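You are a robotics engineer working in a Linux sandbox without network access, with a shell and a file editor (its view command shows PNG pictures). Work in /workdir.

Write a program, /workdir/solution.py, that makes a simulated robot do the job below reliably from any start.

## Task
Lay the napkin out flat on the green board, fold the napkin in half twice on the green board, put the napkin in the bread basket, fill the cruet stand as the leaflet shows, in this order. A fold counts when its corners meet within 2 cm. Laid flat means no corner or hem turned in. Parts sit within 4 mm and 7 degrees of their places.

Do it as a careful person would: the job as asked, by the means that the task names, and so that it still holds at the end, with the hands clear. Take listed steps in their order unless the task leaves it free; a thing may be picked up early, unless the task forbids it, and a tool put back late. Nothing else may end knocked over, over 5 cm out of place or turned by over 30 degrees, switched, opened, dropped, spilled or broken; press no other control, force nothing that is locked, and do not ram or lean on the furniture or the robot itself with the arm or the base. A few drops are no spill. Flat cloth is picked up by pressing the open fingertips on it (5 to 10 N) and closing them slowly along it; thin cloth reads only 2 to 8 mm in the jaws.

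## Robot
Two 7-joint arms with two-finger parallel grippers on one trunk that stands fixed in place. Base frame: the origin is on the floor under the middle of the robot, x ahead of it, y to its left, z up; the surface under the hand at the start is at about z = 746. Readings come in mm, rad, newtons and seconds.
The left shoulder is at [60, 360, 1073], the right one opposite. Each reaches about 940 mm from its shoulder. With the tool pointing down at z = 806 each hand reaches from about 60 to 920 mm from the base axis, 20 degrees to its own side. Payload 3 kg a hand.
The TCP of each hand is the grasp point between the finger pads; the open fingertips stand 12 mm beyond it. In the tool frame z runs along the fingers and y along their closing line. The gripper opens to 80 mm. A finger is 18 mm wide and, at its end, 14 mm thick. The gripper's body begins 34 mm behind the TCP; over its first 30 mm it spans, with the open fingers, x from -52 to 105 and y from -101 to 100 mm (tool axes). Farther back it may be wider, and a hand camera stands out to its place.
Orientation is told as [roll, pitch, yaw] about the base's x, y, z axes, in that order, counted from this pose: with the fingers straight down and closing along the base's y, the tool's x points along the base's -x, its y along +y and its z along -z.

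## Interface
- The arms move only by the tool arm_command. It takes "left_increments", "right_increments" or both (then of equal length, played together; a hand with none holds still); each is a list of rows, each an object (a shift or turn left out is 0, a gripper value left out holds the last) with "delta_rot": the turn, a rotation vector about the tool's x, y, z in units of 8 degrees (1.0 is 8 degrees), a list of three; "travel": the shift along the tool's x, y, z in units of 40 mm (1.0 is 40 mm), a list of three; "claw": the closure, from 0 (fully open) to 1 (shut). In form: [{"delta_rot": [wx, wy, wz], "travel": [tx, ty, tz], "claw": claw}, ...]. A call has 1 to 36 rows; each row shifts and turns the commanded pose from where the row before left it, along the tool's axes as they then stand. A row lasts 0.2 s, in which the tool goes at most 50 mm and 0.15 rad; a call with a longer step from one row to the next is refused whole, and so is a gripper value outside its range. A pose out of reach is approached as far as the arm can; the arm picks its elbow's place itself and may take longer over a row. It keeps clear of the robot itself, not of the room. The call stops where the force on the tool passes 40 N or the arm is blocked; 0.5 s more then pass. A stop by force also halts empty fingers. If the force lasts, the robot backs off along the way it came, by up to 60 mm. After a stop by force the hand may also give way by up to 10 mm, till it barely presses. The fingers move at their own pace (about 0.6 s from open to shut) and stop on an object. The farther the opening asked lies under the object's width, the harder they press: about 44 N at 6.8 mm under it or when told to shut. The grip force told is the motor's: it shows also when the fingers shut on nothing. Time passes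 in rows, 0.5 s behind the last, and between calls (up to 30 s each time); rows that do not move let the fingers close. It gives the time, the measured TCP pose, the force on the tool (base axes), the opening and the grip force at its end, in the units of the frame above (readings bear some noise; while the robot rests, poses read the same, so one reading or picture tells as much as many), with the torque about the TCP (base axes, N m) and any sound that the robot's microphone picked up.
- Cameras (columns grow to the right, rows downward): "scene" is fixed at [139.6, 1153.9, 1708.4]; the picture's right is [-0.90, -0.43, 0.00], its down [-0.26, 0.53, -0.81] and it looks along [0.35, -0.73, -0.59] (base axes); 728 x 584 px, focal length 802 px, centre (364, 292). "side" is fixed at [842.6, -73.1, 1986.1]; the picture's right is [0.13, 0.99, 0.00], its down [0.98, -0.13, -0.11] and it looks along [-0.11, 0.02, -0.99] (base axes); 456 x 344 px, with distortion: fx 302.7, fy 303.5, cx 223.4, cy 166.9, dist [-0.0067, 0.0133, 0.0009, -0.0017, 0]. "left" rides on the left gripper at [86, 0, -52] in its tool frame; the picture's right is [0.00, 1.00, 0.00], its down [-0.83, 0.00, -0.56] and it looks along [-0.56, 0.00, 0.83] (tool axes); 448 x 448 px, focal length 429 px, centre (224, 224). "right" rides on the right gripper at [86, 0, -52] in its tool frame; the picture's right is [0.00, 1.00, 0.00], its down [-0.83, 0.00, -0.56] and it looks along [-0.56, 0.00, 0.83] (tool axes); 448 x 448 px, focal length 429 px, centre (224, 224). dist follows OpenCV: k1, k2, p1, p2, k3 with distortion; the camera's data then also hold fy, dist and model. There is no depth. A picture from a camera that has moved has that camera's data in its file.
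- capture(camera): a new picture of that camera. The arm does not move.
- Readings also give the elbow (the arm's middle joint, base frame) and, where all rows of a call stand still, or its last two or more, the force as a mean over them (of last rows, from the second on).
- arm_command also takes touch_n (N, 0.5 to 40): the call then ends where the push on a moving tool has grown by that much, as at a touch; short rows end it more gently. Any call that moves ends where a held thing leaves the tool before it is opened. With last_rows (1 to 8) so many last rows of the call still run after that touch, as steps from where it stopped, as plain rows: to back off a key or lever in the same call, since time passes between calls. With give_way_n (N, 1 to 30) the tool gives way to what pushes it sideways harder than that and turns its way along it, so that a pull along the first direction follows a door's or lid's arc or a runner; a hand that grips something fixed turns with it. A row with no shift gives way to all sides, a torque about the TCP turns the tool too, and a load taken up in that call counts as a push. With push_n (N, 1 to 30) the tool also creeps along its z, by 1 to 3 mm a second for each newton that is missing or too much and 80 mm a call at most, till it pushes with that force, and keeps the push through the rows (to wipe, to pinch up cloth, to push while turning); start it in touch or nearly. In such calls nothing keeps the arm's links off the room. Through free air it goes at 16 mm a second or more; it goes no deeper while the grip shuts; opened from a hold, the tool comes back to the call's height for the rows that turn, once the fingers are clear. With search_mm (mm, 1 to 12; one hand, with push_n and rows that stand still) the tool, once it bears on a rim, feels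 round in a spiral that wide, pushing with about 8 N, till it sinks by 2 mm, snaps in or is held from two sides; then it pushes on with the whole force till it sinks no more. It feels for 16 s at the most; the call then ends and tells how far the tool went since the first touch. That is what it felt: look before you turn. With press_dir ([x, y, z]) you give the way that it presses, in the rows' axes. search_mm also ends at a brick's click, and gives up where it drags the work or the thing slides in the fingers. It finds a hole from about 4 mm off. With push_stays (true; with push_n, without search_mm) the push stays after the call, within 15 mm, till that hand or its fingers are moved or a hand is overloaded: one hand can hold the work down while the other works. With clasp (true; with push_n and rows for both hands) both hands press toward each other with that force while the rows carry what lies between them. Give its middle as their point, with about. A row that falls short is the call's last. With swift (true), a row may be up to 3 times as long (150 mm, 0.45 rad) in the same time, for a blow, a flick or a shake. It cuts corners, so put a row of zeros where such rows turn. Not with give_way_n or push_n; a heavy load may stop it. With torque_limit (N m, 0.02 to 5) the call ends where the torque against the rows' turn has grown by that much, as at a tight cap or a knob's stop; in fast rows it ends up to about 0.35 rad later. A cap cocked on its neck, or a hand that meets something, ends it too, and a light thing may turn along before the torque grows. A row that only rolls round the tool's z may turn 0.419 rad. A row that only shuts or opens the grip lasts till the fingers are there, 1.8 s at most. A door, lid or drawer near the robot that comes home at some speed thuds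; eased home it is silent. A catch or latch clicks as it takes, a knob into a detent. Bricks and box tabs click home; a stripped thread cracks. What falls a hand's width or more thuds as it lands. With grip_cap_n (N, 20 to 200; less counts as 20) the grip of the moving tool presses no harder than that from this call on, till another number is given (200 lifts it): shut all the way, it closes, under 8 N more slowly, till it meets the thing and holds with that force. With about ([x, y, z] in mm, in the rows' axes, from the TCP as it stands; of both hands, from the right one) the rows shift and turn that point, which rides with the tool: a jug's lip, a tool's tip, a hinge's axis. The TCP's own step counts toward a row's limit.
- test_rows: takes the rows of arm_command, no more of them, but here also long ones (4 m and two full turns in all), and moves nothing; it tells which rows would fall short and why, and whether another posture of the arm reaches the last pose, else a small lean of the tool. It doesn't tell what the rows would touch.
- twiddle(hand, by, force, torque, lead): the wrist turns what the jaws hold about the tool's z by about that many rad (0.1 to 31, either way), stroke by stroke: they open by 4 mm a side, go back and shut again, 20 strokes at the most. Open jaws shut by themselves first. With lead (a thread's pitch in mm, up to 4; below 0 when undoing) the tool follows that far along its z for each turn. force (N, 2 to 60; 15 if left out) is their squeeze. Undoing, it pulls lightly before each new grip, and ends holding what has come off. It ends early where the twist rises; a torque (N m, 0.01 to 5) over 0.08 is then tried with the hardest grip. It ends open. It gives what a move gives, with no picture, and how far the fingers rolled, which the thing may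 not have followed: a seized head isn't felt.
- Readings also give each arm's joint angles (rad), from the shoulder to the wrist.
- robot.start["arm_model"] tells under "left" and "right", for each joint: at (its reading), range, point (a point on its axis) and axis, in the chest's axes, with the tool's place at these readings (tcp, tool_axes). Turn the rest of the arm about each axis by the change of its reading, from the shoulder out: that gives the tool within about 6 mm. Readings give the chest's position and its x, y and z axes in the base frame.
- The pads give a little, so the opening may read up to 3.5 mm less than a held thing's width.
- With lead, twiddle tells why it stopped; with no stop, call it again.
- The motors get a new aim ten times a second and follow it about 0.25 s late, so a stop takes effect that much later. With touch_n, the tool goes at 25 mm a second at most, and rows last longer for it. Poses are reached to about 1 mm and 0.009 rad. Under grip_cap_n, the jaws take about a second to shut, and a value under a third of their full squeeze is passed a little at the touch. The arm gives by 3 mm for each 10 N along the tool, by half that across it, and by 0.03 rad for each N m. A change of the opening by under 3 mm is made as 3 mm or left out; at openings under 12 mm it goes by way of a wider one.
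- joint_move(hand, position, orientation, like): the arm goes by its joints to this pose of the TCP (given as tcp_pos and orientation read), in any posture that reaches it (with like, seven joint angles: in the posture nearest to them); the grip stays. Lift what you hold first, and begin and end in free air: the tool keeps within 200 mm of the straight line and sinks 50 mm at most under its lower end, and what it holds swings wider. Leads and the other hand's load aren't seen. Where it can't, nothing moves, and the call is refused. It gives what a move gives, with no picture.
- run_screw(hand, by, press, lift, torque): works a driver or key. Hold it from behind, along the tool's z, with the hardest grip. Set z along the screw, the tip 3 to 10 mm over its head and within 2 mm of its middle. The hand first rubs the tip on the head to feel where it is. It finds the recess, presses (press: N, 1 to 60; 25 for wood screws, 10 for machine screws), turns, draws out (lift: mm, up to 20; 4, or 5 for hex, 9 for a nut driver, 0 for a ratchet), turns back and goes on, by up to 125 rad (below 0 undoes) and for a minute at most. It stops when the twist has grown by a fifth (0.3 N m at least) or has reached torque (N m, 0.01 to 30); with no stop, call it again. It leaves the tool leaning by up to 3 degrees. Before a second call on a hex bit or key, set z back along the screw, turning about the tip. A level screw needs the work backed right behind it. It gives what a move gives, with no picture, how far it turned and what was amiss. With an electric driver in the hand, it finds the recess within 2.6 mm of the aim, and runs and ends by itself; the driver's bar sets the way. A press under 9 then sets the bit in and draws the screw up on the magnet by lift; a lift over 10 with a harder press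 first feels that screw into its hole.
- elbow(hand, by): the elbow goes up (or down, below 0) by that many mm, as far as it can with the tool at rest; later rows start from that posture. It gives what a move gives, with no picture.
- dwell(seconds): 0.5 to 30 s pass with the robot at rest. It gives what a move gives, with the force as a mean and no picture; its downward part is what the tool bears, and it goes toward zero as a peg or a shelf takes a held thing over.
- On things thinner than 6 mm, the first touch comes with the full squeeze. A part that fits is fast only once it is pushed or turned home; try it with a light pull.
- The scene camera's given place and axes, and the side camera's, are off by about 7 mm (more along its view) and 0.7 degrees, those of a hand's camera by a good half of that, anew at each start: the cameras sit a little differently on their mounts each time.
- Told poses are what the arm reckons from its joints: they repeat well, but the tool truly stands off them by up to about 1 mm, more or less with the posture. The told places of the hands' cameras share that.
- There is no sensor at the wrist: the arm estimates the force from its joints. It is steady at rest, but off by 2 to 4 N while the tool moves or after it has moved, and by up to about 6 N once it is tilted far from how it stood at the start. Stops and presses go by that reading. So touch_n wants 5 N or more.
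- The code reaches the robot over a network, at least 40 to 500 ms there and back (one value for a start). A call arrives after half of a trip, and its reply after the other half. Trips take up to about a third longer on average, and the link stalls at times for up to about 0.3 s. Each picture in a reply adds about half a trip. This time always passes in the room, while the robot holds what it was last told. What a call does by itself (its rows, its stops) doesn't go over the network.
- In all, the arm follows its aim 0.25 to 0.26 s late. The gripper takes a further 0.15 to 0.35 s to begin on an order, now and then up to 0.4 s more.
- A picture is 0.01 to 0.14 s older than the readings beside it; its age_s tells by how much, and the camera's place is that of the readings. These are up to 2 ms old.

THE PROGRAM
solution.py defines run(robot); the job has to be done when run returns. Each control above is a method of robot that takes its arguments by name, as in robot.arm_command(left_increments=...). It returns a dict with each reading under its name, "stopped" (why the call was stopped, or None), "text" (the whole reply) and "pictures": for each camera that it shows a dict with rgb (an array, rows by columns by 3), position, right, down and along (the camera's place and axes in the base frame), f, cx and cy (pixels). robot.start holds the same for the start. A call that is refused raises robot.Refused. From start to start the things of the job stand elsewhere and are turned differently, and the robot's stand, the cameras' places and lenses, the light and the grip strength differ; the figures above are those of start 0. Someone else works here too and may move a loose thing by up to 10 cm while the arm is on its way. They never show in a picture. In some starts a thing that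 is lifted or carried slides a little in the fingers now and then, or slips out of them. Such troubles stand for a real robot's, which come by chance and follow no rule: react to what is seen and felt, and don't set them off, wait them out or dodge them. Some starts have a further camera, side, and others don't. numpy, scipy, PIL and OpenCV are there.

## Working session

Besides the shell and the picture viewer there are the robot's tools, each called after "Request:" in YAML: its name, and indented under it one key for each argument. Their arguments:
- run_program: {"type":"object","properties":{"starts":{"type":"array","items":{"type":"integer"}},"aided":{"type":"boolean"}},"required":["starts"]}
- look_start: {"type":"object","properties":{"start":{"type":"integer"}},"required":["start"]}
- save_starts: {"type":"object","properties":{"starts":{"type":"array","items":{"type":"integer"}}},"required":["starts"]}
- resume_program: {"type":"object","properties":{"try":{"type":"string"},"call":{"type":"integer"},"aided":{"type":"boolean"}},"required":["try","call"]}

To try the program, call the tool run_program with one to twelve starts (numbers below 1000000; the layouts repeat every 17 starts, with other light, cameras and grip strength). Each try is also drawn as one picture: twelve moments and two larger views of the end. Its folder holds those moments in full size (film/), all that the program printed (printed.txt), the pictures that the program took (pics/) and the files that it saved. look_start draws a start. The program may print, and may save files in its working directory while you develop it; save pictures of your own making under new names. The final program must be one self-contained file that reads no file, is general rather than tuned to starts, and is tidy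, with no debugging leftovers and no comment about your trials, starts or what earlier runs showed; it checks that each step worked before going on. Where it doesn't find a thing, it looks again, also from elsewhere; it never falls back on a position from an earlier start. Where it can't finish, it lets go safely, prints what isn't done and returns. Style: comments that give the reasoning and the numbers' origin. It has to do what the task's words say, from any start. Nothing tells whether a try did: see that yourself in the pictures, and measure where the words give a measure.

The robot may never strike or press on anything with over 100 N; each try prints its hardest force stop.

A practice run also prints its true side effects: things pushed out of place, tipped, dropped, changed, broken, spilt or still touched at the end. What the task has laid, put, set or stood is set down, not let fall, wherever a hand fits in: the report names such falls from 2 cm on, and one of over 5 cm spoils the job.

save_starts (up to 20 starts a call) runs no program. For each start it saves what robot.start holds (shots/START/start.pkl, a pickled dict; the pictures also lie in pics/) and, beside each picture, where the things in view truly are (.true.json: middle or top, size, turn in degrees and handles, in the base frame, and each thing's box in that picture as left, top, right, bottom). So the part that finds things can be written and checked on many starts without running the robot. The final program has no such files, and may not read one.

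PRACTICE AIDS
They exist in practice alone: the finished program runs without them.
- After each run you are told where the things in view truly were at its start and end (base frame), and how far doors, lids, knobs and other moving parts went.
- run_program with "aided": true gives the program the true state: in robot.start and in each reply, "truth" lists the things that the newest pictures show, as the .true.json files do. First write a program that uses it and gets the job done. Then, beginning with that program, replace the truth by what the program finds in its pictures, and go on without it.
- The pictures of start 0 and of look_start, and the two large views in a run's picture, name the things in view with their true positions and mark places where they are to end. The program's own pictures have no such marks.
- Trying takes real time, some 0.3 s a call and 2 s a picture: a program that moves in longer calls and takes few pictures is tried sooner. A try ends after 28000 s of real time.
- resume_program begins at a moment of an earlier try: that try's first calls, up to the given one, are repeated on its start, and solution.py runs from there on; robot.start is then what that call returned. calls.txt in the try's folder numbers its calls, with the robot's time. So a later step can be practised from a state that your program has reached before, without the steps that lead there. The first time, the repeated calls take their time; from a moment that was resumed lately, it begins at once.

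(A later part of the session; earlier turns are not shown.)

View /workdir/view/a.png

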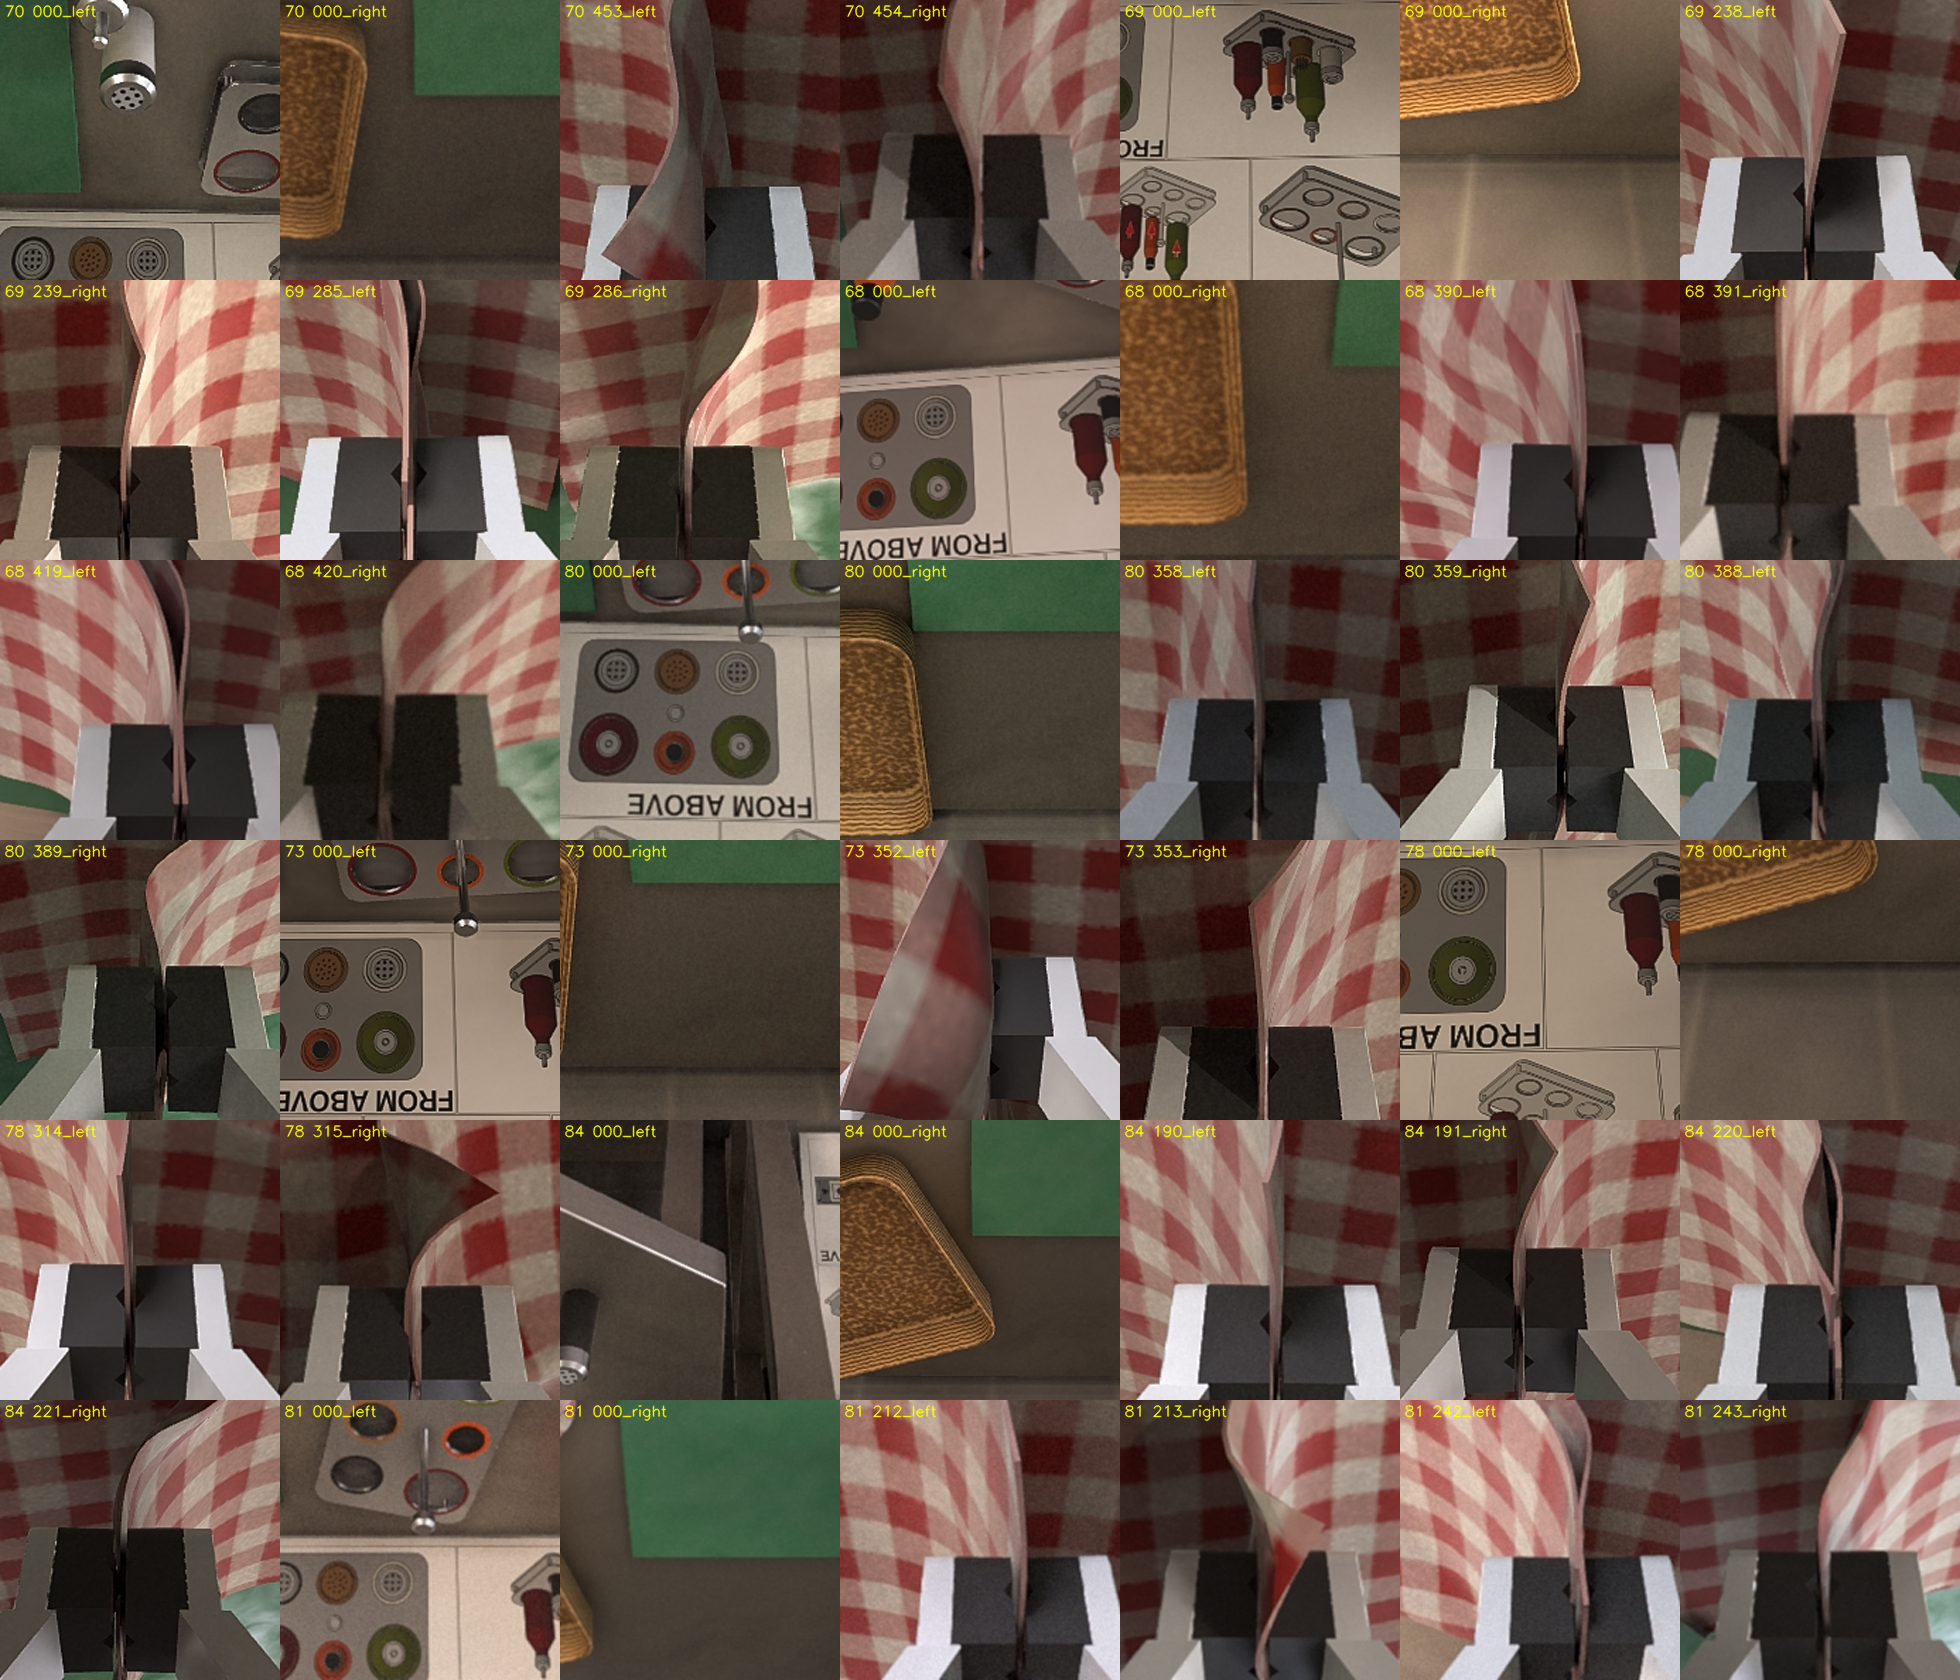

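```bash
cd /workdir && grep -H "^slide" runs/099*/debug.txt | grep -v "left right\]$" | grep -v "\[right\]$" | cut -c10-; echo; grep -H -B1 "^slide.*\[right\]$" runs/099*/debug.txt | grep -A1 "hem \[" | cut -c15-130 | grep -v "^$"; echo; grep -H "!!\|^play\|press stopped\|scan no way\|hindrance" runs/099*/debug.txt | cut -c15-260; grep -H "^basket \[" runs/099_start7[069]/debug.txt | cut -c15-
```

```text
start76/debug.txt:slide [695 -273] [432 -59] -41 []
start79/debug.txt:slide [583 -128] [332 -0.02] -28.3 [left]

70/debug.txt-hem [339 [749 30] [585 -198]] []
70/debug.txt:slide [667 -84] [382 -109] 36 [right]
73/debug.txt-hem [269 [599 53] [469 -124]] []
73/debug.txt:slide [534 -35] [332 -79] 36 [right]
75/debug.txt-hem [251 [723 156] [616 -16.7]] []
75/debug.txt:slide [669 70] [432 -21.7] 32 [right]
75/debug.txt-hem [447 [784 82] [592 -242]] []
75/debug.txt:slide [688 -80] [432 -108] 31 [right]
76/debug.txt-hem [449 [835 27.2] [554 -237]] []
76/debug.txt:slide [694 -105] [432 -162] 47 [right]
78/debug.txt-hem [284 [385 -29.1] [454 -237]] []
78/debug.txt:slide [420 -133] [232 -29.4] -18.4 [right]
78/debug.txt-hem [296 [244 75] [232 -155]] [1 -1 1]
78/debug.txt:slide [322 -55] [382 -55] 0 [right]

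68/debug.txt:  !! 142 row 13 (right hand): the held thing left the tool [] sw [7 0]
69/debug.txt:play no clear way [{left:[599 20.6 1107 -90 0.00 -82] right:[599 -26.4 1236 0.00 0.00 0.00]} {left:[588 15.7 1198 -90 0.00 -82] right:[588 -81 1295 0.00 0.00 0.00]} {left:[576 10.8 1278 -90 0.00 -82] right:[576 -118 1325 0.00 0.00 0.
70/debug.txt:  !! 427  [right(row 4: joint 6 at its end (1 is at the shoulder); short by ] sw [-32 -14]
73/debug.txt:play None {'right'} {right:[571 -159 804 90 -0.00 0.06]}
75/debug.txt:  !! 360 row 10 (right hand): the held thing left the tool [] sw [17 -3]
76/debug.txt:  !! 342 row 12 (right hand): the held thing left the tool [] sw [9 6]
78/debug.txt:  !! 23  [left (row 19: the arm would meet the other arm; short by 2.0 mm a] sw [10 11]
78/debug.txt:  !! 50 row 3 (right hand): the force on the tool passed its limit at 40 N  [] sw [8 -1]
78/debug.txt:play None {'right'} {right:[394 -353 804 90 0.80 -0.12]}
78/debug.txt:play no clear way [{right:[365 -359 1153 0.29 2.00 0.30]} {right:[550 0.00 1325 150 0.00 0.00]}]
79/debug.txt:play the right hand fell short by 13 mm set() {left:[547 -6.9 1316 -90 -1.19 -81] right:[550 -118 1250 -40 0.45 1.34]}
81/debug.txt:play no clear way [{left:[554 -12.1 1170 -90 0.00 -82] right:[554 -26.2 1208 80 0.00 0.00]} {left:[553 -9.2 1234 -90 0.00 -82] right:[553 -38 1264 80 0.00 0.00]} {left:[552 -6.3 1299 -90 0.00 -82] right:[552 -45 1313 80 0.00 0.00]} {
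84/debug.txt:  !! 312 row 3 (left hand): the held thing left the tool [] sw [1 -8]
70/debug.txt:basket [864 -439] -9.7 [123 123]
76/debug.txt:basket [932 -409] -3.5 [123 123]
79/debug.txt:basket [826 -311] -9.8 [123 123]
```

```bash
cd /workdir; wc -l src/*.py dev/*.py | tail -70; cat dev/exp.sh; cat dev/known.py; cat dev/w1.py; cat dev/arm0.py
```

```text
    10 dev/mont.py
    12 dev/mont2.py
     7 dev/n0.py
    26 dev/n1.py
     8 dev/n2.py
     3 dev/n3.py
    17 dev/names.py
     9 dev/pst.py
    22 dev/sum.py
     9 dev/summ.py
    13 dev/t1.py
    21 dev/t10.py
     9 dev/t11.py
    11 dev/t12.py
    12 dev/t2.py
    28 dev/t3.py
    12 dev/t4.py
    13 dev/t5.py
    12 dev/t6.py
    15 dev/t7.py
     7 dev/t8.py
    16 dev/t9.py
    18 dev/tile.py
    12 dev/u1.py
    20 dev/w1.py
    17 dev/w2.py
    14 dev/x1.py
    26 dev/x2.py
    24 dev/x3.py
    26 dev/x4.py
    21 dev/x5.py
    14 dev/x6.py
    19 dev/x7.py
    21 dev/x_common.py
    20 dev/y1.py
    30 dev/y10.py
    26 dev/y11.py
     8 dev/y12.py
    26 dev/y13.py
    25 dev/y14.py
    21 dev/y15.py
    11 dev/y16.py
    25 dev/y17.py
    19 dev/y18.py
    33 dev/y19.py
    22 dev/y2.py
    11 dev/y20.py
    18 dev/y21.py
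    19 dev/y22.py
    10 dev/y23.py
    21 dev/y24.py
    29 dev/y3.py
    18 dev/y4.py
    11 dev/y5.py
    18 dev/y6.py
    15 dev/y7.py
    14 dev/y8.py
     8 dev/y9.py
    44 dev/y_common.py
    25 dev/y_e.py
   123 dev/y_pair.py
    29 dev/y_s.py
   147 dev/y_z.py
    32 dev/y_z2.py
    17 dev/z1.py
    18 dev/z2.py
     5 dev/z3.py
    25 dev/z4.py
     7 dev/z5.py
  3904 total
#!/bin/bash
# usage: dev/exp.sh file.py  -> solution.py = sources + debug helpers + experiment
cd /workdir; cat src/[a-y]_*.py dev/dbg.py "$@" > solution.py; python3 -m py_compile solution.py
CAL={51: ([-2.77, -2.57, -5.98, 0.23, -0.38, 0.1, 0.8, -4.92, 6.59, 0.28, 0.43, 0.05], [644.7, 40.27, 0.01], [860.0, -351.0, 1.04], -244.0), 54: ([-0.54, 1.61, 5.68, -0.12, -0.27, -0.02, 2.84, 4.09, 2.5, -0.07, 0.2, -0.02], [643.83, 90.92, 0.13], [870.0, -301.0, 12.4], -243.0), 55: ([-1.83, 1.13, -2.52, 0.3, -0.35, -0.02, 3.98, -1.15, -1.66, 0.28, 0.2, 0.1], [544.01, -60.04, 0.12], [844.0, -409.0, -0.56], -243.0), 59: ([-1.33, 0.82, 2.04, -0.16, 0.31, -0.01, 1.61, 2.35, 0.88, -0.11, 0.07, 0.19], [694.63, -61.6, -0.14], [929.0, -411.0, -4.0], -244.0), 60: ([0.73, -2.51, 2.51, 0.41, 0.21, 0.2, -2.27, -2.96, -4.8, 0.12, -0.08, 0.14], [543.13, 38.91, 0.08], [760.0, -325.0, -3.1], -243.0), 61: ([1.38, 4.01, 3.01, -0.21, 0.23, 0.04, -0.83, -1.01, 4.73, -0.04, 0.36, 0.3], [496.28, -10.0, -0.13], [745.0, -357.0, 20.2], -245.0), 64: ([-1.47, 1.24, 3.71, -0.05, -0.27, -0.06, 0.46, -0.89, 4.01, 0.02, -0.01, 0.27], [594.65, 90.67, 0.08], [824.0, -303.0, 13.1], -244.0), 67: ([-0.75, -1.4, 0.56, -0.07, 0.01, -0.07, 2.35, 3.4, 9.82, -0.3, 0.34, 0.01], [644.72, 90.79, 0.09], [895.0, -247.0, 23.2], -244.0)}
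def known(robot,start=None):
    """Skips the survey: the calibration of an earlier run of the same start, told by the true basket and board."""
    if 'arm_model' not in robot.start: ARMM.append(pickle.loads(ARM0))
    robot=Logged(robot,0); ROBOT.append(robot); A=Worker(robot)
    if start is None:
        T={t['name']:t for t in reversed(robot.start['truth'])}; g=lambda n:np.array(T[n].get('top') or T[n].get('centre') or T[n].get('middle'))[:2]
        start=min(CAL,key=lambda s:norm(g('green board')-CAL[s][1][:2])+norm(g('bread basket')-CAL[s][2][:2]))
    m,c,b,e=CAL[start]; A.mounts={'left':np.array(m[:6]),'right':np.array(m[6:])}
    A.board=Block(c[:2],c[2],(205,210),746); A.table_edge=e; A.basket=Basket(b[:2],b[2],(123,123),782); A.keep_to_board()
    return robot,A
LIMIT=1000
class Late(Exception): pass
def run(robot):
    robot=Logged(robot,0); ROBOT.append(robot); A=Worker(robot); old=A.picture; limit=[LIMIT]
    def picture(h):
        if A.now['time']>limit[0]: raise Late()
        return old(h)
    A.picture=picture
    A.survey(); debug('MOUNTS',{h:m for h,m in A.mounts.items()},A.board.centre,A.board.yaw)
    A.locate_basket(); A.feel_table_edge(); C=Folder(A)
    pickle.dump((A.mounts,A.board.centre,A.board.yaw,A.basket.centre,A.basket.yaw,A.table_edge),open('cal.pkl','wb'))
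    try:
        C.fold_and_serve(); debug('SERVED',A.now['time'],'#%d'%robot.n)
    except (GiveUp,Late) as e:
        debug('GIVEUP',repr(e)); return
    limit[0]=1200
    try:
        Cruets(A).fill(); debug('FILLED',A.now['time'])
    except (GiveUp,Late) as e: debug('GIVEUP',repr(e)); return
    withdraw(A)
ARM0= b'\x80\x04\x95\xad\x06\x00\x00\x00\x00\x00\x00}\x94(\x8c\x04left\x94}\x94(\x8c\x02at\x94]\x94(G?\xb7\x0e,\x12\xad\x81\xaeG?i\xb9\x0e\xa9\xe6\xee\xb7G?\\\xac\x081&\xe9yG@\x00\xa3\xa7\xda\xa4\xfc\xa4G\x00\x00\x00\x00\x00\x00\x00\x00G?\xf0\xef\x15a\x91\x14\x90G?\xb7\x97$tS\x8e\xf3e\x8c\x05range\x94]\x94(]\x94(G\xc0\x06\xe6\x12\x83\x90B\xd9G@\x06\xe6\x12\x83\x90B\xd9e]\x94(G\xbf\xfb\xa5e\x7f\xb6\x99\x85G?\xfb\xa5e\x7f\xb6\x99\x85e]\x94(G\xc0\x06\xe6\x12\x83\x90B\xd9G@\x06\xe6\x12\x83\x90B\xd9e]\x94(G?\xba\xce\xee\x0f<\xb3\xe5G@\x08K\x82\x7f\xa1\xa0\xcfe]\x94(G\xc0\x06\xe6\x12\x83\x90B\xd9G@\x06\xe6\x12\x83\x90B\xd9e]\x94(G\xbf\xe2nC\xaay\xbb\xaeG@\x08\xfe=\x1c\xc1\x00\xe7e]\x94(G\xc0\r.\x92O"}\x03G@\x00\x9d\x92\xb7\xfe\x08\xafee\x8c\x05point\x94]\x94(]\x94(G@N\x00\x00\x00\x00\x00\x00G@v\x80\x00\x00\x00\x00\x00G\x00\x00\x00\x00\x00\x00\x00\x00e]\x94(G@N\x00\x00\x00\x00\x00\x00G@v\x80\x00\x00\x00\x00\x00G\x00\x00\x00\x00\x00\x00\x00\x00e]\x94(G@N\x80\x00\x00\x00\x00\x00G@v~fffffG@s\xc0\x00\x00\x00\x00\x00e]\x94(G@a\xe333333G@v\x04\xcc\xcc\xcc\xcc\xcdG@s\xbb33333e]\x94(G@\x80%\x99\x99\x99\x99\x9aG@s\xe0\x00\x00\x00\x00\x00G@h\xec\xcc\xcc\xcc\xcc\xcde]\x94(G@\x80%\x99\x99\x99\x99\x9aG@s\xe0\x00\x00\x00\x00\x00G@h\xec\xcc\xcc\xcc\xcc\xcde]\x94(G@\x82\xe333333G@s^fffffG@W \x00\x00\x00\x00\x00ee\x8c\x04axis\x94]\x94(]\x94(G\x00\x00\x00\x00\x00\x00\x00\x00G\x00\x00\x00\x00\x00\x00\x00\x00G\xbf\xf0\x00\x00\x00\x00\x00\x00e]\x94(G?\xb7\x03\xaf\xb7\xe9\x0f\xf9G?\xef\xdei\xadB\xc3\xcaG\x00\x00\x00\x00\x00\x00\x00\x00e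]\x94(G\xbfie+\xd3\xc3a\x13G?3\xa9*0U2aG\xbf\xf0\x00\x00\x00\x00\x00\x00e]\x94(G?\xb7y\xa6\xb5\x0b\x0f(G?\xef\xdd\x97\xf6+j\xe8G\x00\x00\x00\x00\x00\x00\x00\x00e]\x94(G\xbf\xeb\xc6\xa7\xef\x9d\xb2-G?\xb4tS\x8e\xf3MjG?\xdf]\xccc\xf1A e]\x94(G?\xb7s\x18\xfcPH\x17G?\xef\xdd\x97\xf6+j\xe8G\x00\x00\x00\x00\x00\x00\x00\x00e]\x94(G\xbf*6\xe2\xeb\x1cC-G?\x1a6\xe2\xeb\x1cC-G?\xf0\x00\x00\x00\x00\x00\x00ee\x8c\x06slides\x94]\x94(\x89\x89\x89\x89\x89\x89\x89e\x8c\x03tcp\x94]\x94(G@\x82\xe333333G@s^fffffG\xc0\x1e\x00\x00\x00\x00\x00\x00e\x8c\ttool_axes\x94]\x94(]\x94(G\xbf\xf0\x00\x00\x00\x00\x00\x00G\xbf3\xa9*0U2aG\xbf*6\xe2\xeb\x1cC-e]\x94(G\xbf3\xa9*0U2aG?\xf0\x00\x00\x00\x00\x00\x00G\xbf\x1a6\xe2\xeb\x1cC-e]\x94(G?*6\xe2\xeb\x1cC-G\xbf\x1a6\xe2\xeb\x1cC-G\xbf\xf0\x00\x00\x00\x00\x00\x00eeu\x8c\x05right\x94}\x94(h\x03]\x94(G?\xd4T`\xaad\xc2\xf8G\xbf\xa9\xbc\xfdK\xf0\x99[G?\xbe\x84\x8b\xeb[-MG@\x00\xdc\xd5\xf9\x9c8\xb0G?y\xb9\x0e\xa9\xe6\xee\xb7G?\xf1Ws\x18\xfcPHG?\xdb\xc4\xda\x90\x03\xee\xa2eh\x05]\x94(]\x94(G\xc0\x06\xe6\x12\x83\x90B\xd9G@\x06\xe6\x12\x83\x90B\xd9e]\x94(G\xbf\xfb\xa5e\x7f\xb6\x99\x85G?\xfb\xa5e\x7f\xb6\x99\x85e]\x94(G\xc0\x06\xe6\x12\x83\x90B\xd9G@\x06\xe6\x12\x83\x90B\xd9e]\x94(G?\xba\xce\xee\x0f<\xb3\xe5G@\x08K\x82\x7f\xa1\xa0\xcfe]\x94(G\xc0\x06\xe6\x12\x83\x90B\xd9G@\x06\xe6\x12\x83\x90B\xd9e]\x94(G\xbf\xe2nC\xaay\xbb\xaeG@\x08\xfe=\x1c\xc1\x00\xe7e]\x94(G\xc0\r.\x92O"}\x03G@\x00\x9d\x92\xb7\xfe\x08\xafeeh\x0e]\x94(]\x94(G@N\x00\x00\x00\x00\x00\x00G\xc0v\x80\x00\x00\x00\x00\x00G\x00\x00\x00\x00\x00\x00\x00\x00e]\x94(G@N\x00\x00\x00\x00\x00\x00G\xc0v\x80\x00\x00\x00\x00\x00G\x00\x00\x00\x00\x00\x00\x00\x00e]\x94(G@Fs33333G\xc0v\xd0\x00\x00\x00\x00\x00G@s\xb9\x99\x99\x99\x99\x9ae]\x94(G@]\xe6fffffG\xc0t\xa1\x99\x99\x99\x99\x9aG@s\xfb33333e]\x94(G@|\xe4\xcc\xcc\xcc\xcc\xcdG\xc0eY\x99\x99\x99\x99\x9aG@j\x9c\xcc\xcc\xcc\xcc\xcde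]\x94(G@|\xe4\xcc\xcc\xcc\xcc\xcdG\xc0eY\x99\x99\x99\x99\x9aG@j\x9c\xcc\xcc\xcc\xcc\xcde]\x94(G@\x80\xf1\x99\x99\x99\x99\x9aG\xc0`\xbc\xcc\xcc\xcc\xcc\xcdG@Zy\x99\x99\x99\x99\x9aeeh\x17]\x94(]\x94(G\x00\x00\x00\x00\x00\x00\x00\x00G\x00\x00\x00\x00\x00\x00\x00\x00G?\xf0\x00\x00\x00\x00\x00\x00e]\x94(G\xbf\xd3\xfc\xb9#\xa2\x9cxG?\xeeffffffG\x00\x00\x00\x00\x00\x00\x00\x00e]\x94(G\xbf\xa8y=\xd9\x7fb\xb7G\xbf\x90\x13\xa9*0U2G?\xef\xf5Y\xb3\xd0|\x85e]\x94(G\xbf\xdb\x10\xcb)^\x9e\x1bG?\xec\xff\x97$tS\x8fG\xbfx\x93t\xbcj~\xfae]\x94(G?\xe9\xa9\xfb\xe7l\x8bDG?\xd7\xc1\xbd\xa5\x11\x9c\xe0G\xbf\xdd\xf3\xb6E\xa1\xca\xc1e]\x94(G\xbf\xda\xe4\x8e\x8aq\xdejG?\xed\tk\xb9\x8c~(G\xbf:6\xe2\xeb\x1cC-e]\x94(G?*6\xe2\xeb\x1cC-G\xbf3\xa9*0U2aG\xbf\xf0\x00\x00\x00\x00\x00\x00eeh ]\x94(\x89\x89\x89\x89\x89\x89\x89eh"]\x94(G@\x80\xf1\x99\x99\x99\x99\x9aG\xc0`\xbc\xcc\xcc\xcc\xcc\xcdG@\x17\x99\x99\x99\x99\x99\x9aeh$]\x94(]\x94(G\xbf\xf0\x00\x00\x00\x00\x00\x00G?3\xa9*0U2aG\xbf*6\xe2\xeb\x1cC-e]\x94(G?3\xa9*0U2aG?\xf0\x00\x00\x00\x00\x00\x00G\xbf3\xa9*0U2ae]\x94(G?*6\xe2\xeb\x1cC-G\xbf3\xa9*0U2aG\xbf\xf0\x00\x00\x00\x00\x00\x00eeuu.'
```

```bash
cd /workdir; cat src/h_spread.py
```

```text
# ----------------------------------------------------------------------------- laying the napkin flat

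CORNER_HANG = 400.0                         # only a napkin held at a corner hangs down farther
LEVEL = 82.0                                # the lean of a hand that takes the hanging cloth from the side
# The way of the hands as they lay the cloth, as distance from its end and height. The lower hem touches the board
# while they already move along it, and is dragged for 4 cm, so that it is drawn out and not tucked under.
LAYING = ((385, 390), (365, 335), (350, 310), (295, 273), (95, 73), (32, 12), (0, 0))
ROUNDS = 30
CURLED, TURNED_IN = 11.0, 15.0      # how far a corner's outline stays back: up to 10 mm when flat, 17 mm and more when tucked


class Spreader(Cloth):
    """Hung from any point, the napkin's lowest tip is a corner. Hung from that corner and from a point of a far hem,
    it can be laid down with one whole hem free. Hung from that hem and laid down again, it lies flat."""

    def __init__(self, worker):
        super().__init__(worker)
        self.backgrounds = {}

    def at_posts(self, holder):
        """One hand above the station, and the other one's camera looking up at it from the side."""
        taker = other_hand(holder)
        return {holder: pose(STATION, HANG_Z, -150 * OUTWARD[holder]),
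                taker: camera_pose(on_level(STATION, 1020), 345, -90 * OUTWARD[taker], 104)}

    def sight(self, taker, yaw):
        view = self.worker.picture(taker)
        debug("   true", yaw, ROBOT[0].n, (truth(ROBOT[0].last, "napkin") or {}).get("own_corners"))
        return view, hanging_outline(view, self.backgrounds[taker]), yaw

    def scan(self, holder):
        """Turn the hanging cloth before the other hand's camera. Returns its shape, or None."""
        worker, taker, posts, sights = self.worker, other_hand(holder), self.at_posts(holder), []
        if worker.go({taker: posts[taker]}, 80) or not self.carry([{holder: posts[holder]}], 30):
            debug("scan no way")
            return None
        view, outline, _ = self.sight(taker, 0)
        # A short hang is let down till its tip is before the camera.
        lowest = at_station(view)[outline, 2].min(initial=1130)
        for yaw in np.linspace(-150, -10, 6) * OUTWARD[holder]:
            if not self.carry([{holder: pose(STATION, HANG_Z - max(0, lowest - 985), yaw)}], 25):
                return None
            worker.wait(0.5)
            sights.append(self.sight(taker, yaw))
        drape = Drape(sights)
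        return drape if len(drape.points) > 1000 else None

    def catch(self, holder, drape, lowest):
        """Turn the cloth's lowest tip, or else a high and narrow fold, toward the other hand, and close that on it."""
        worker, taker, plans = self.worker, other_hand(holder), []
        for way in range(0, 360, 10):
            point, thick = drape.bite(way, lowest)
            for swing in (0, 20, -20):
                approach = swing - 90 * OUTWARD[taker]
                yaw = wrap(approach - way + 80 * OUTWARD[holder]) - 80 * OUTWARD[holder]
                if abs(yaw + 80 * OUTWARD[holder]) < 125:
                    plans.append((thick + abs(swing) / 4 - 1.8 * point[2] * (not lowest), yaw, approach, point, thick))
        _, yaw, approach, point, thick = min(plans, key=lambda plan: plan[0])
        if not self.carry([{holder: pose(STATION, worker.aim[holder][2], yaw)}], 25):
            return False
        worker.wait(1.0)
        lag = drape.lag(*self.sight(taker, yaw))
        target = drape.turned(point, yaw + lag)
        p = pose(target, target[2], approach, heading(approach) * LEVEL)
        debug("catch", lowest, "hang", worker.aim[holder][2] - drape.tip()[2], "yaw", yaw, approach, lag, target, thick)
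        if worker.move({taker: backed(p, 70)}, opening=80) or worker.move({taker: p}, 15):
            return False
        worker.grip([taker], [60, 40, 20, 0, 0, 0], grip_cap_n=20)
        debug("  width", worker.width(taker))
        if 0.5 < worker.width(taker) < 25:
            worker.held.add(taker)
            return True
        worker.move({taker: backed(p, 120)}, 20, 80)
        return False

    def swing(self, holder, angles, abreast):
        """Stations that raise the taker and bring the holder round it to its own side, by angles from straight above.

        For the hands to end abreast, the taker makes room and comes upright on the way."""
        worker, taker, side = self.worker, other_hand(holder), OUTWARD[holder]
        high, low = worker.aim[holder], worker.aim[taker]
        length, stations = norm(high[:3] - low[:3]) - 22, []
        for angle in angles:
            up, out = heading(angle) * length
            part = angle / angles[-1]
            xy = low[:2] + (STATION - (0, side * length / 2 * abreast) - low[:2]) * part
            yaw = low[3] + (90 * side - low[3]) * part
            p = pose(xy, min(HANG_Z - max(up, 0), low[2] + (HANG_Z - low[2]) * angle / 80), yaw, heading(yaw) * LEVEL * (min(1, 2.5 * (1 - part)) if abreast else 1))
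            stations.append({taker: p, holder: pose(xy + (0, side * out), p[2] + up, high[3])})
        return stations

    def open_in_air(self, napkin):
        """Pick the cloth up, hand it over by its lowest tip till it hangs from a corner, then lay it down with both hands."""
        worker, holder = self.worker, "right"
        self.pinch(napkin)
        lifted = reaching(holder, raised(worker.aim[holder], 350))
        if not worker.held or not self.play([{holder: lifted}, {holder: pose(STATION, HANG_Z, 150)}], 40):
            return
        self.place = STATION
        for _ in range(6):
            drape = self.scan(holder)
            if drape is None:
                return
            short = worker.aim[holder][2] - drape.tip()[2] < CORNER_HANG
            if not self.catch(holder, drape, short):
                continue
            if not short:
                span = norm(worker.aim["left"][:3] - worker.aim["right"][:3])
                if self.play(self.swing(holder, (20, 45, 68, 90), True)):
                    self.lay(span - 12, -1)
                return
            if not self.play(self.swing(holder, (20, 45, 70, 95, 125), False)):
                return
            worker.grip([holder], [20, 40, 60, 80])
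            worker.held.remove(holder)
            holder = other_hand(holder)

    def lay(self, span, cloth_side):
        """Draw the hanging cloth down over the board, so that it lies beyond the hands (1) or before them (-1)."""
        worker, way = self.worker, heading(self.board.yaw) * cloth_side
        # The left hand keeps off the bottles. At the end the fingers lean toward the cloth, so that it leaves them flat.
        ends = {h: self.board.world((-168 if cloth_side > 0 else 122, min(-20, 92 - span / 2) + OUTWARD[h] * span / 2)) for h in HANDS}
        stations = [{h: reaching(h, pose(ends[h] + way * far, BOARD_Z + 28 + high, worker.aim[h][3], way * 20 * (high < 100)))
                     for h in HANDS} for far, high in LAYING]
        self.place = (ends["left"] + ends["right"]) / 2 + way * 150
        debug("lay", span, cloth_side, stations[-1])
        if self.play(stations[:1]):
            worker.wait(0.7)
            if self.play(stations[1:], 22):
                self.release()

    def slide_hem(self, napkin, hem, turn, goal):
        """Bring a hem's middle to a goal and turn it, with the hands on the cloth behind it."""
        spots = {h: napkin.inside(hem + rotation(self.board.yaw - turn) @ (95, 115 * OUTWARD[h]), 28) for h in HANDS}
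        spots["left"] -= heading(self.board.yaw + 90) * max(0.0, self.board.local(spots["left"])[1] - 88)
        return self.slide(spots, hem, goal, turn)

    def free_hem(self, napkin):
        """The longest straight edge that faces the robot, as its length and two points near its ends; or None."""
        edges = {turn: napkin.edge(self.board.yaw + turn) for turn in range(-60, 61, 2)}
        left, right = edges[max(edges, key=lambda turn: norm(edges[turn][0] - edges[turn][1]) - 1.2 * abs(turn))]
        inset = unit(right - left) * 32
        spots = napkin.nearest(left + inset), napkin.nearest(right - inset)
        return (norm(right - left), *spots) if norm(spots[0] - spots[1]) > 175 else None

    def lay_again(self, napkin, left, right, cloth_side):
        """Take the near edge at two points, let the cloth hang from it and lay it down anew."""
        span, turn = norm(left - right), wrap(self.board.yaw + 90 - bearing(left - right))
        v = min(90 - span / 2, max(-self.board.centre[1], -90))
        if not self.slide_hem(napkin, (left + right) / 2, turn, self.on_edge(-OVERHANG, v)):
            return False
        if holds := self.scoop({h: v + OUTWARD[h] * span / 2 for h in HANDS}, heading(self.board.yaw)):
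            lift = self.at_edge(holds, (10, 50, 20, 0), (70, 180, 15, 0))
            if self.carry([{h: lift[h][i] for h in HANDS} for i in range(2)], 20):
                self.lay(span - 3, cloth_side)
        return True

    def learn_backgrounds(self):
        for holder in HANDS:
            taker = other_hand(holder)
            if taker not in self.backgrounds:
                posts = self.at_posts(holder)
                if self.worker.go({taker: posts[taker]}, 80) or self.worker.go({holder: posts[holder]}):
                    raise GiveUp("the hands do not get to where the napkin is to hang")
                self.backgrounds[taker] = self.worker.picture(taker)

    def lay_flat(self):
        """Open the napkin, turn curled corners out and see that all of it lies on the board."""
        board, smoothed, sides = self.board, 0, None
        self.learn_backgrounds()
        for _ in range(ROUNDS):
            napkin = self.see()
            debug("t", self.worker.now["time"], "area", napkin.area / SIDE ** 2, (napkin.sides(), napkin.dents()) if napkin.area > 0.8 * SIDE ** 2 else "")
            middle, goal = napkin.box.centre, board.world((-10, -20))
            if napkin.lies_open():
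                dents = napkin.dents()[0]
                if (not board.covers(napkin.quad, 2).all() or board.local(middle)[1] > 5) and norm(goal - middle) > 12:
                    self.slide({"right": middle + unit(goal - middle) * 70}, middle, goal, board.yaw - napkin.box.yaw)
                    continue
                if dents.max() > (CURLED, TURNED_IN, math.inf)[smoothed]:
                    for corner in napkin.quad[dents > CURLED]:
                        self.smooth(napkin.nearest(corner), unit(corner - middle))
                    smoothed += 1
                    continue
                if dents.max() < TURNED_IN and board.covers(napkin.quad, 8).all():
                    return napkin
            smoothed = 0
            hem = self.free_hem(napkin) if napkin.area > 0.45 * SIDE ** 2 and board.covers(middle) else None
            debug("hem", hem, sides)
            if hem is None or sides is not None and len(sides) > 3:
                self.open_in_air(napkin)
                sides = []
            elif self.overhang(napkin.outline).max() > 3:
                self.slide({"right": middle + heading(board.yaw) * 40}, middle, middle + heading(board.yaw) * 60, 0)
            else:
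                # An edge that is not a whole hem, or has been tried, goes to the far side, which brings the other one near.
                sides = (sides or []) + [1 if hem[0] > SIDE - 25 and (sides or [0])[-1] != 1 else -1]
                if not self.lay_again(napkin, *hem[1:], sides[-1]):
                    sides += [0] * 3
        self.let_go()
        raise GiveUp("the napkin does not lie flat")
```

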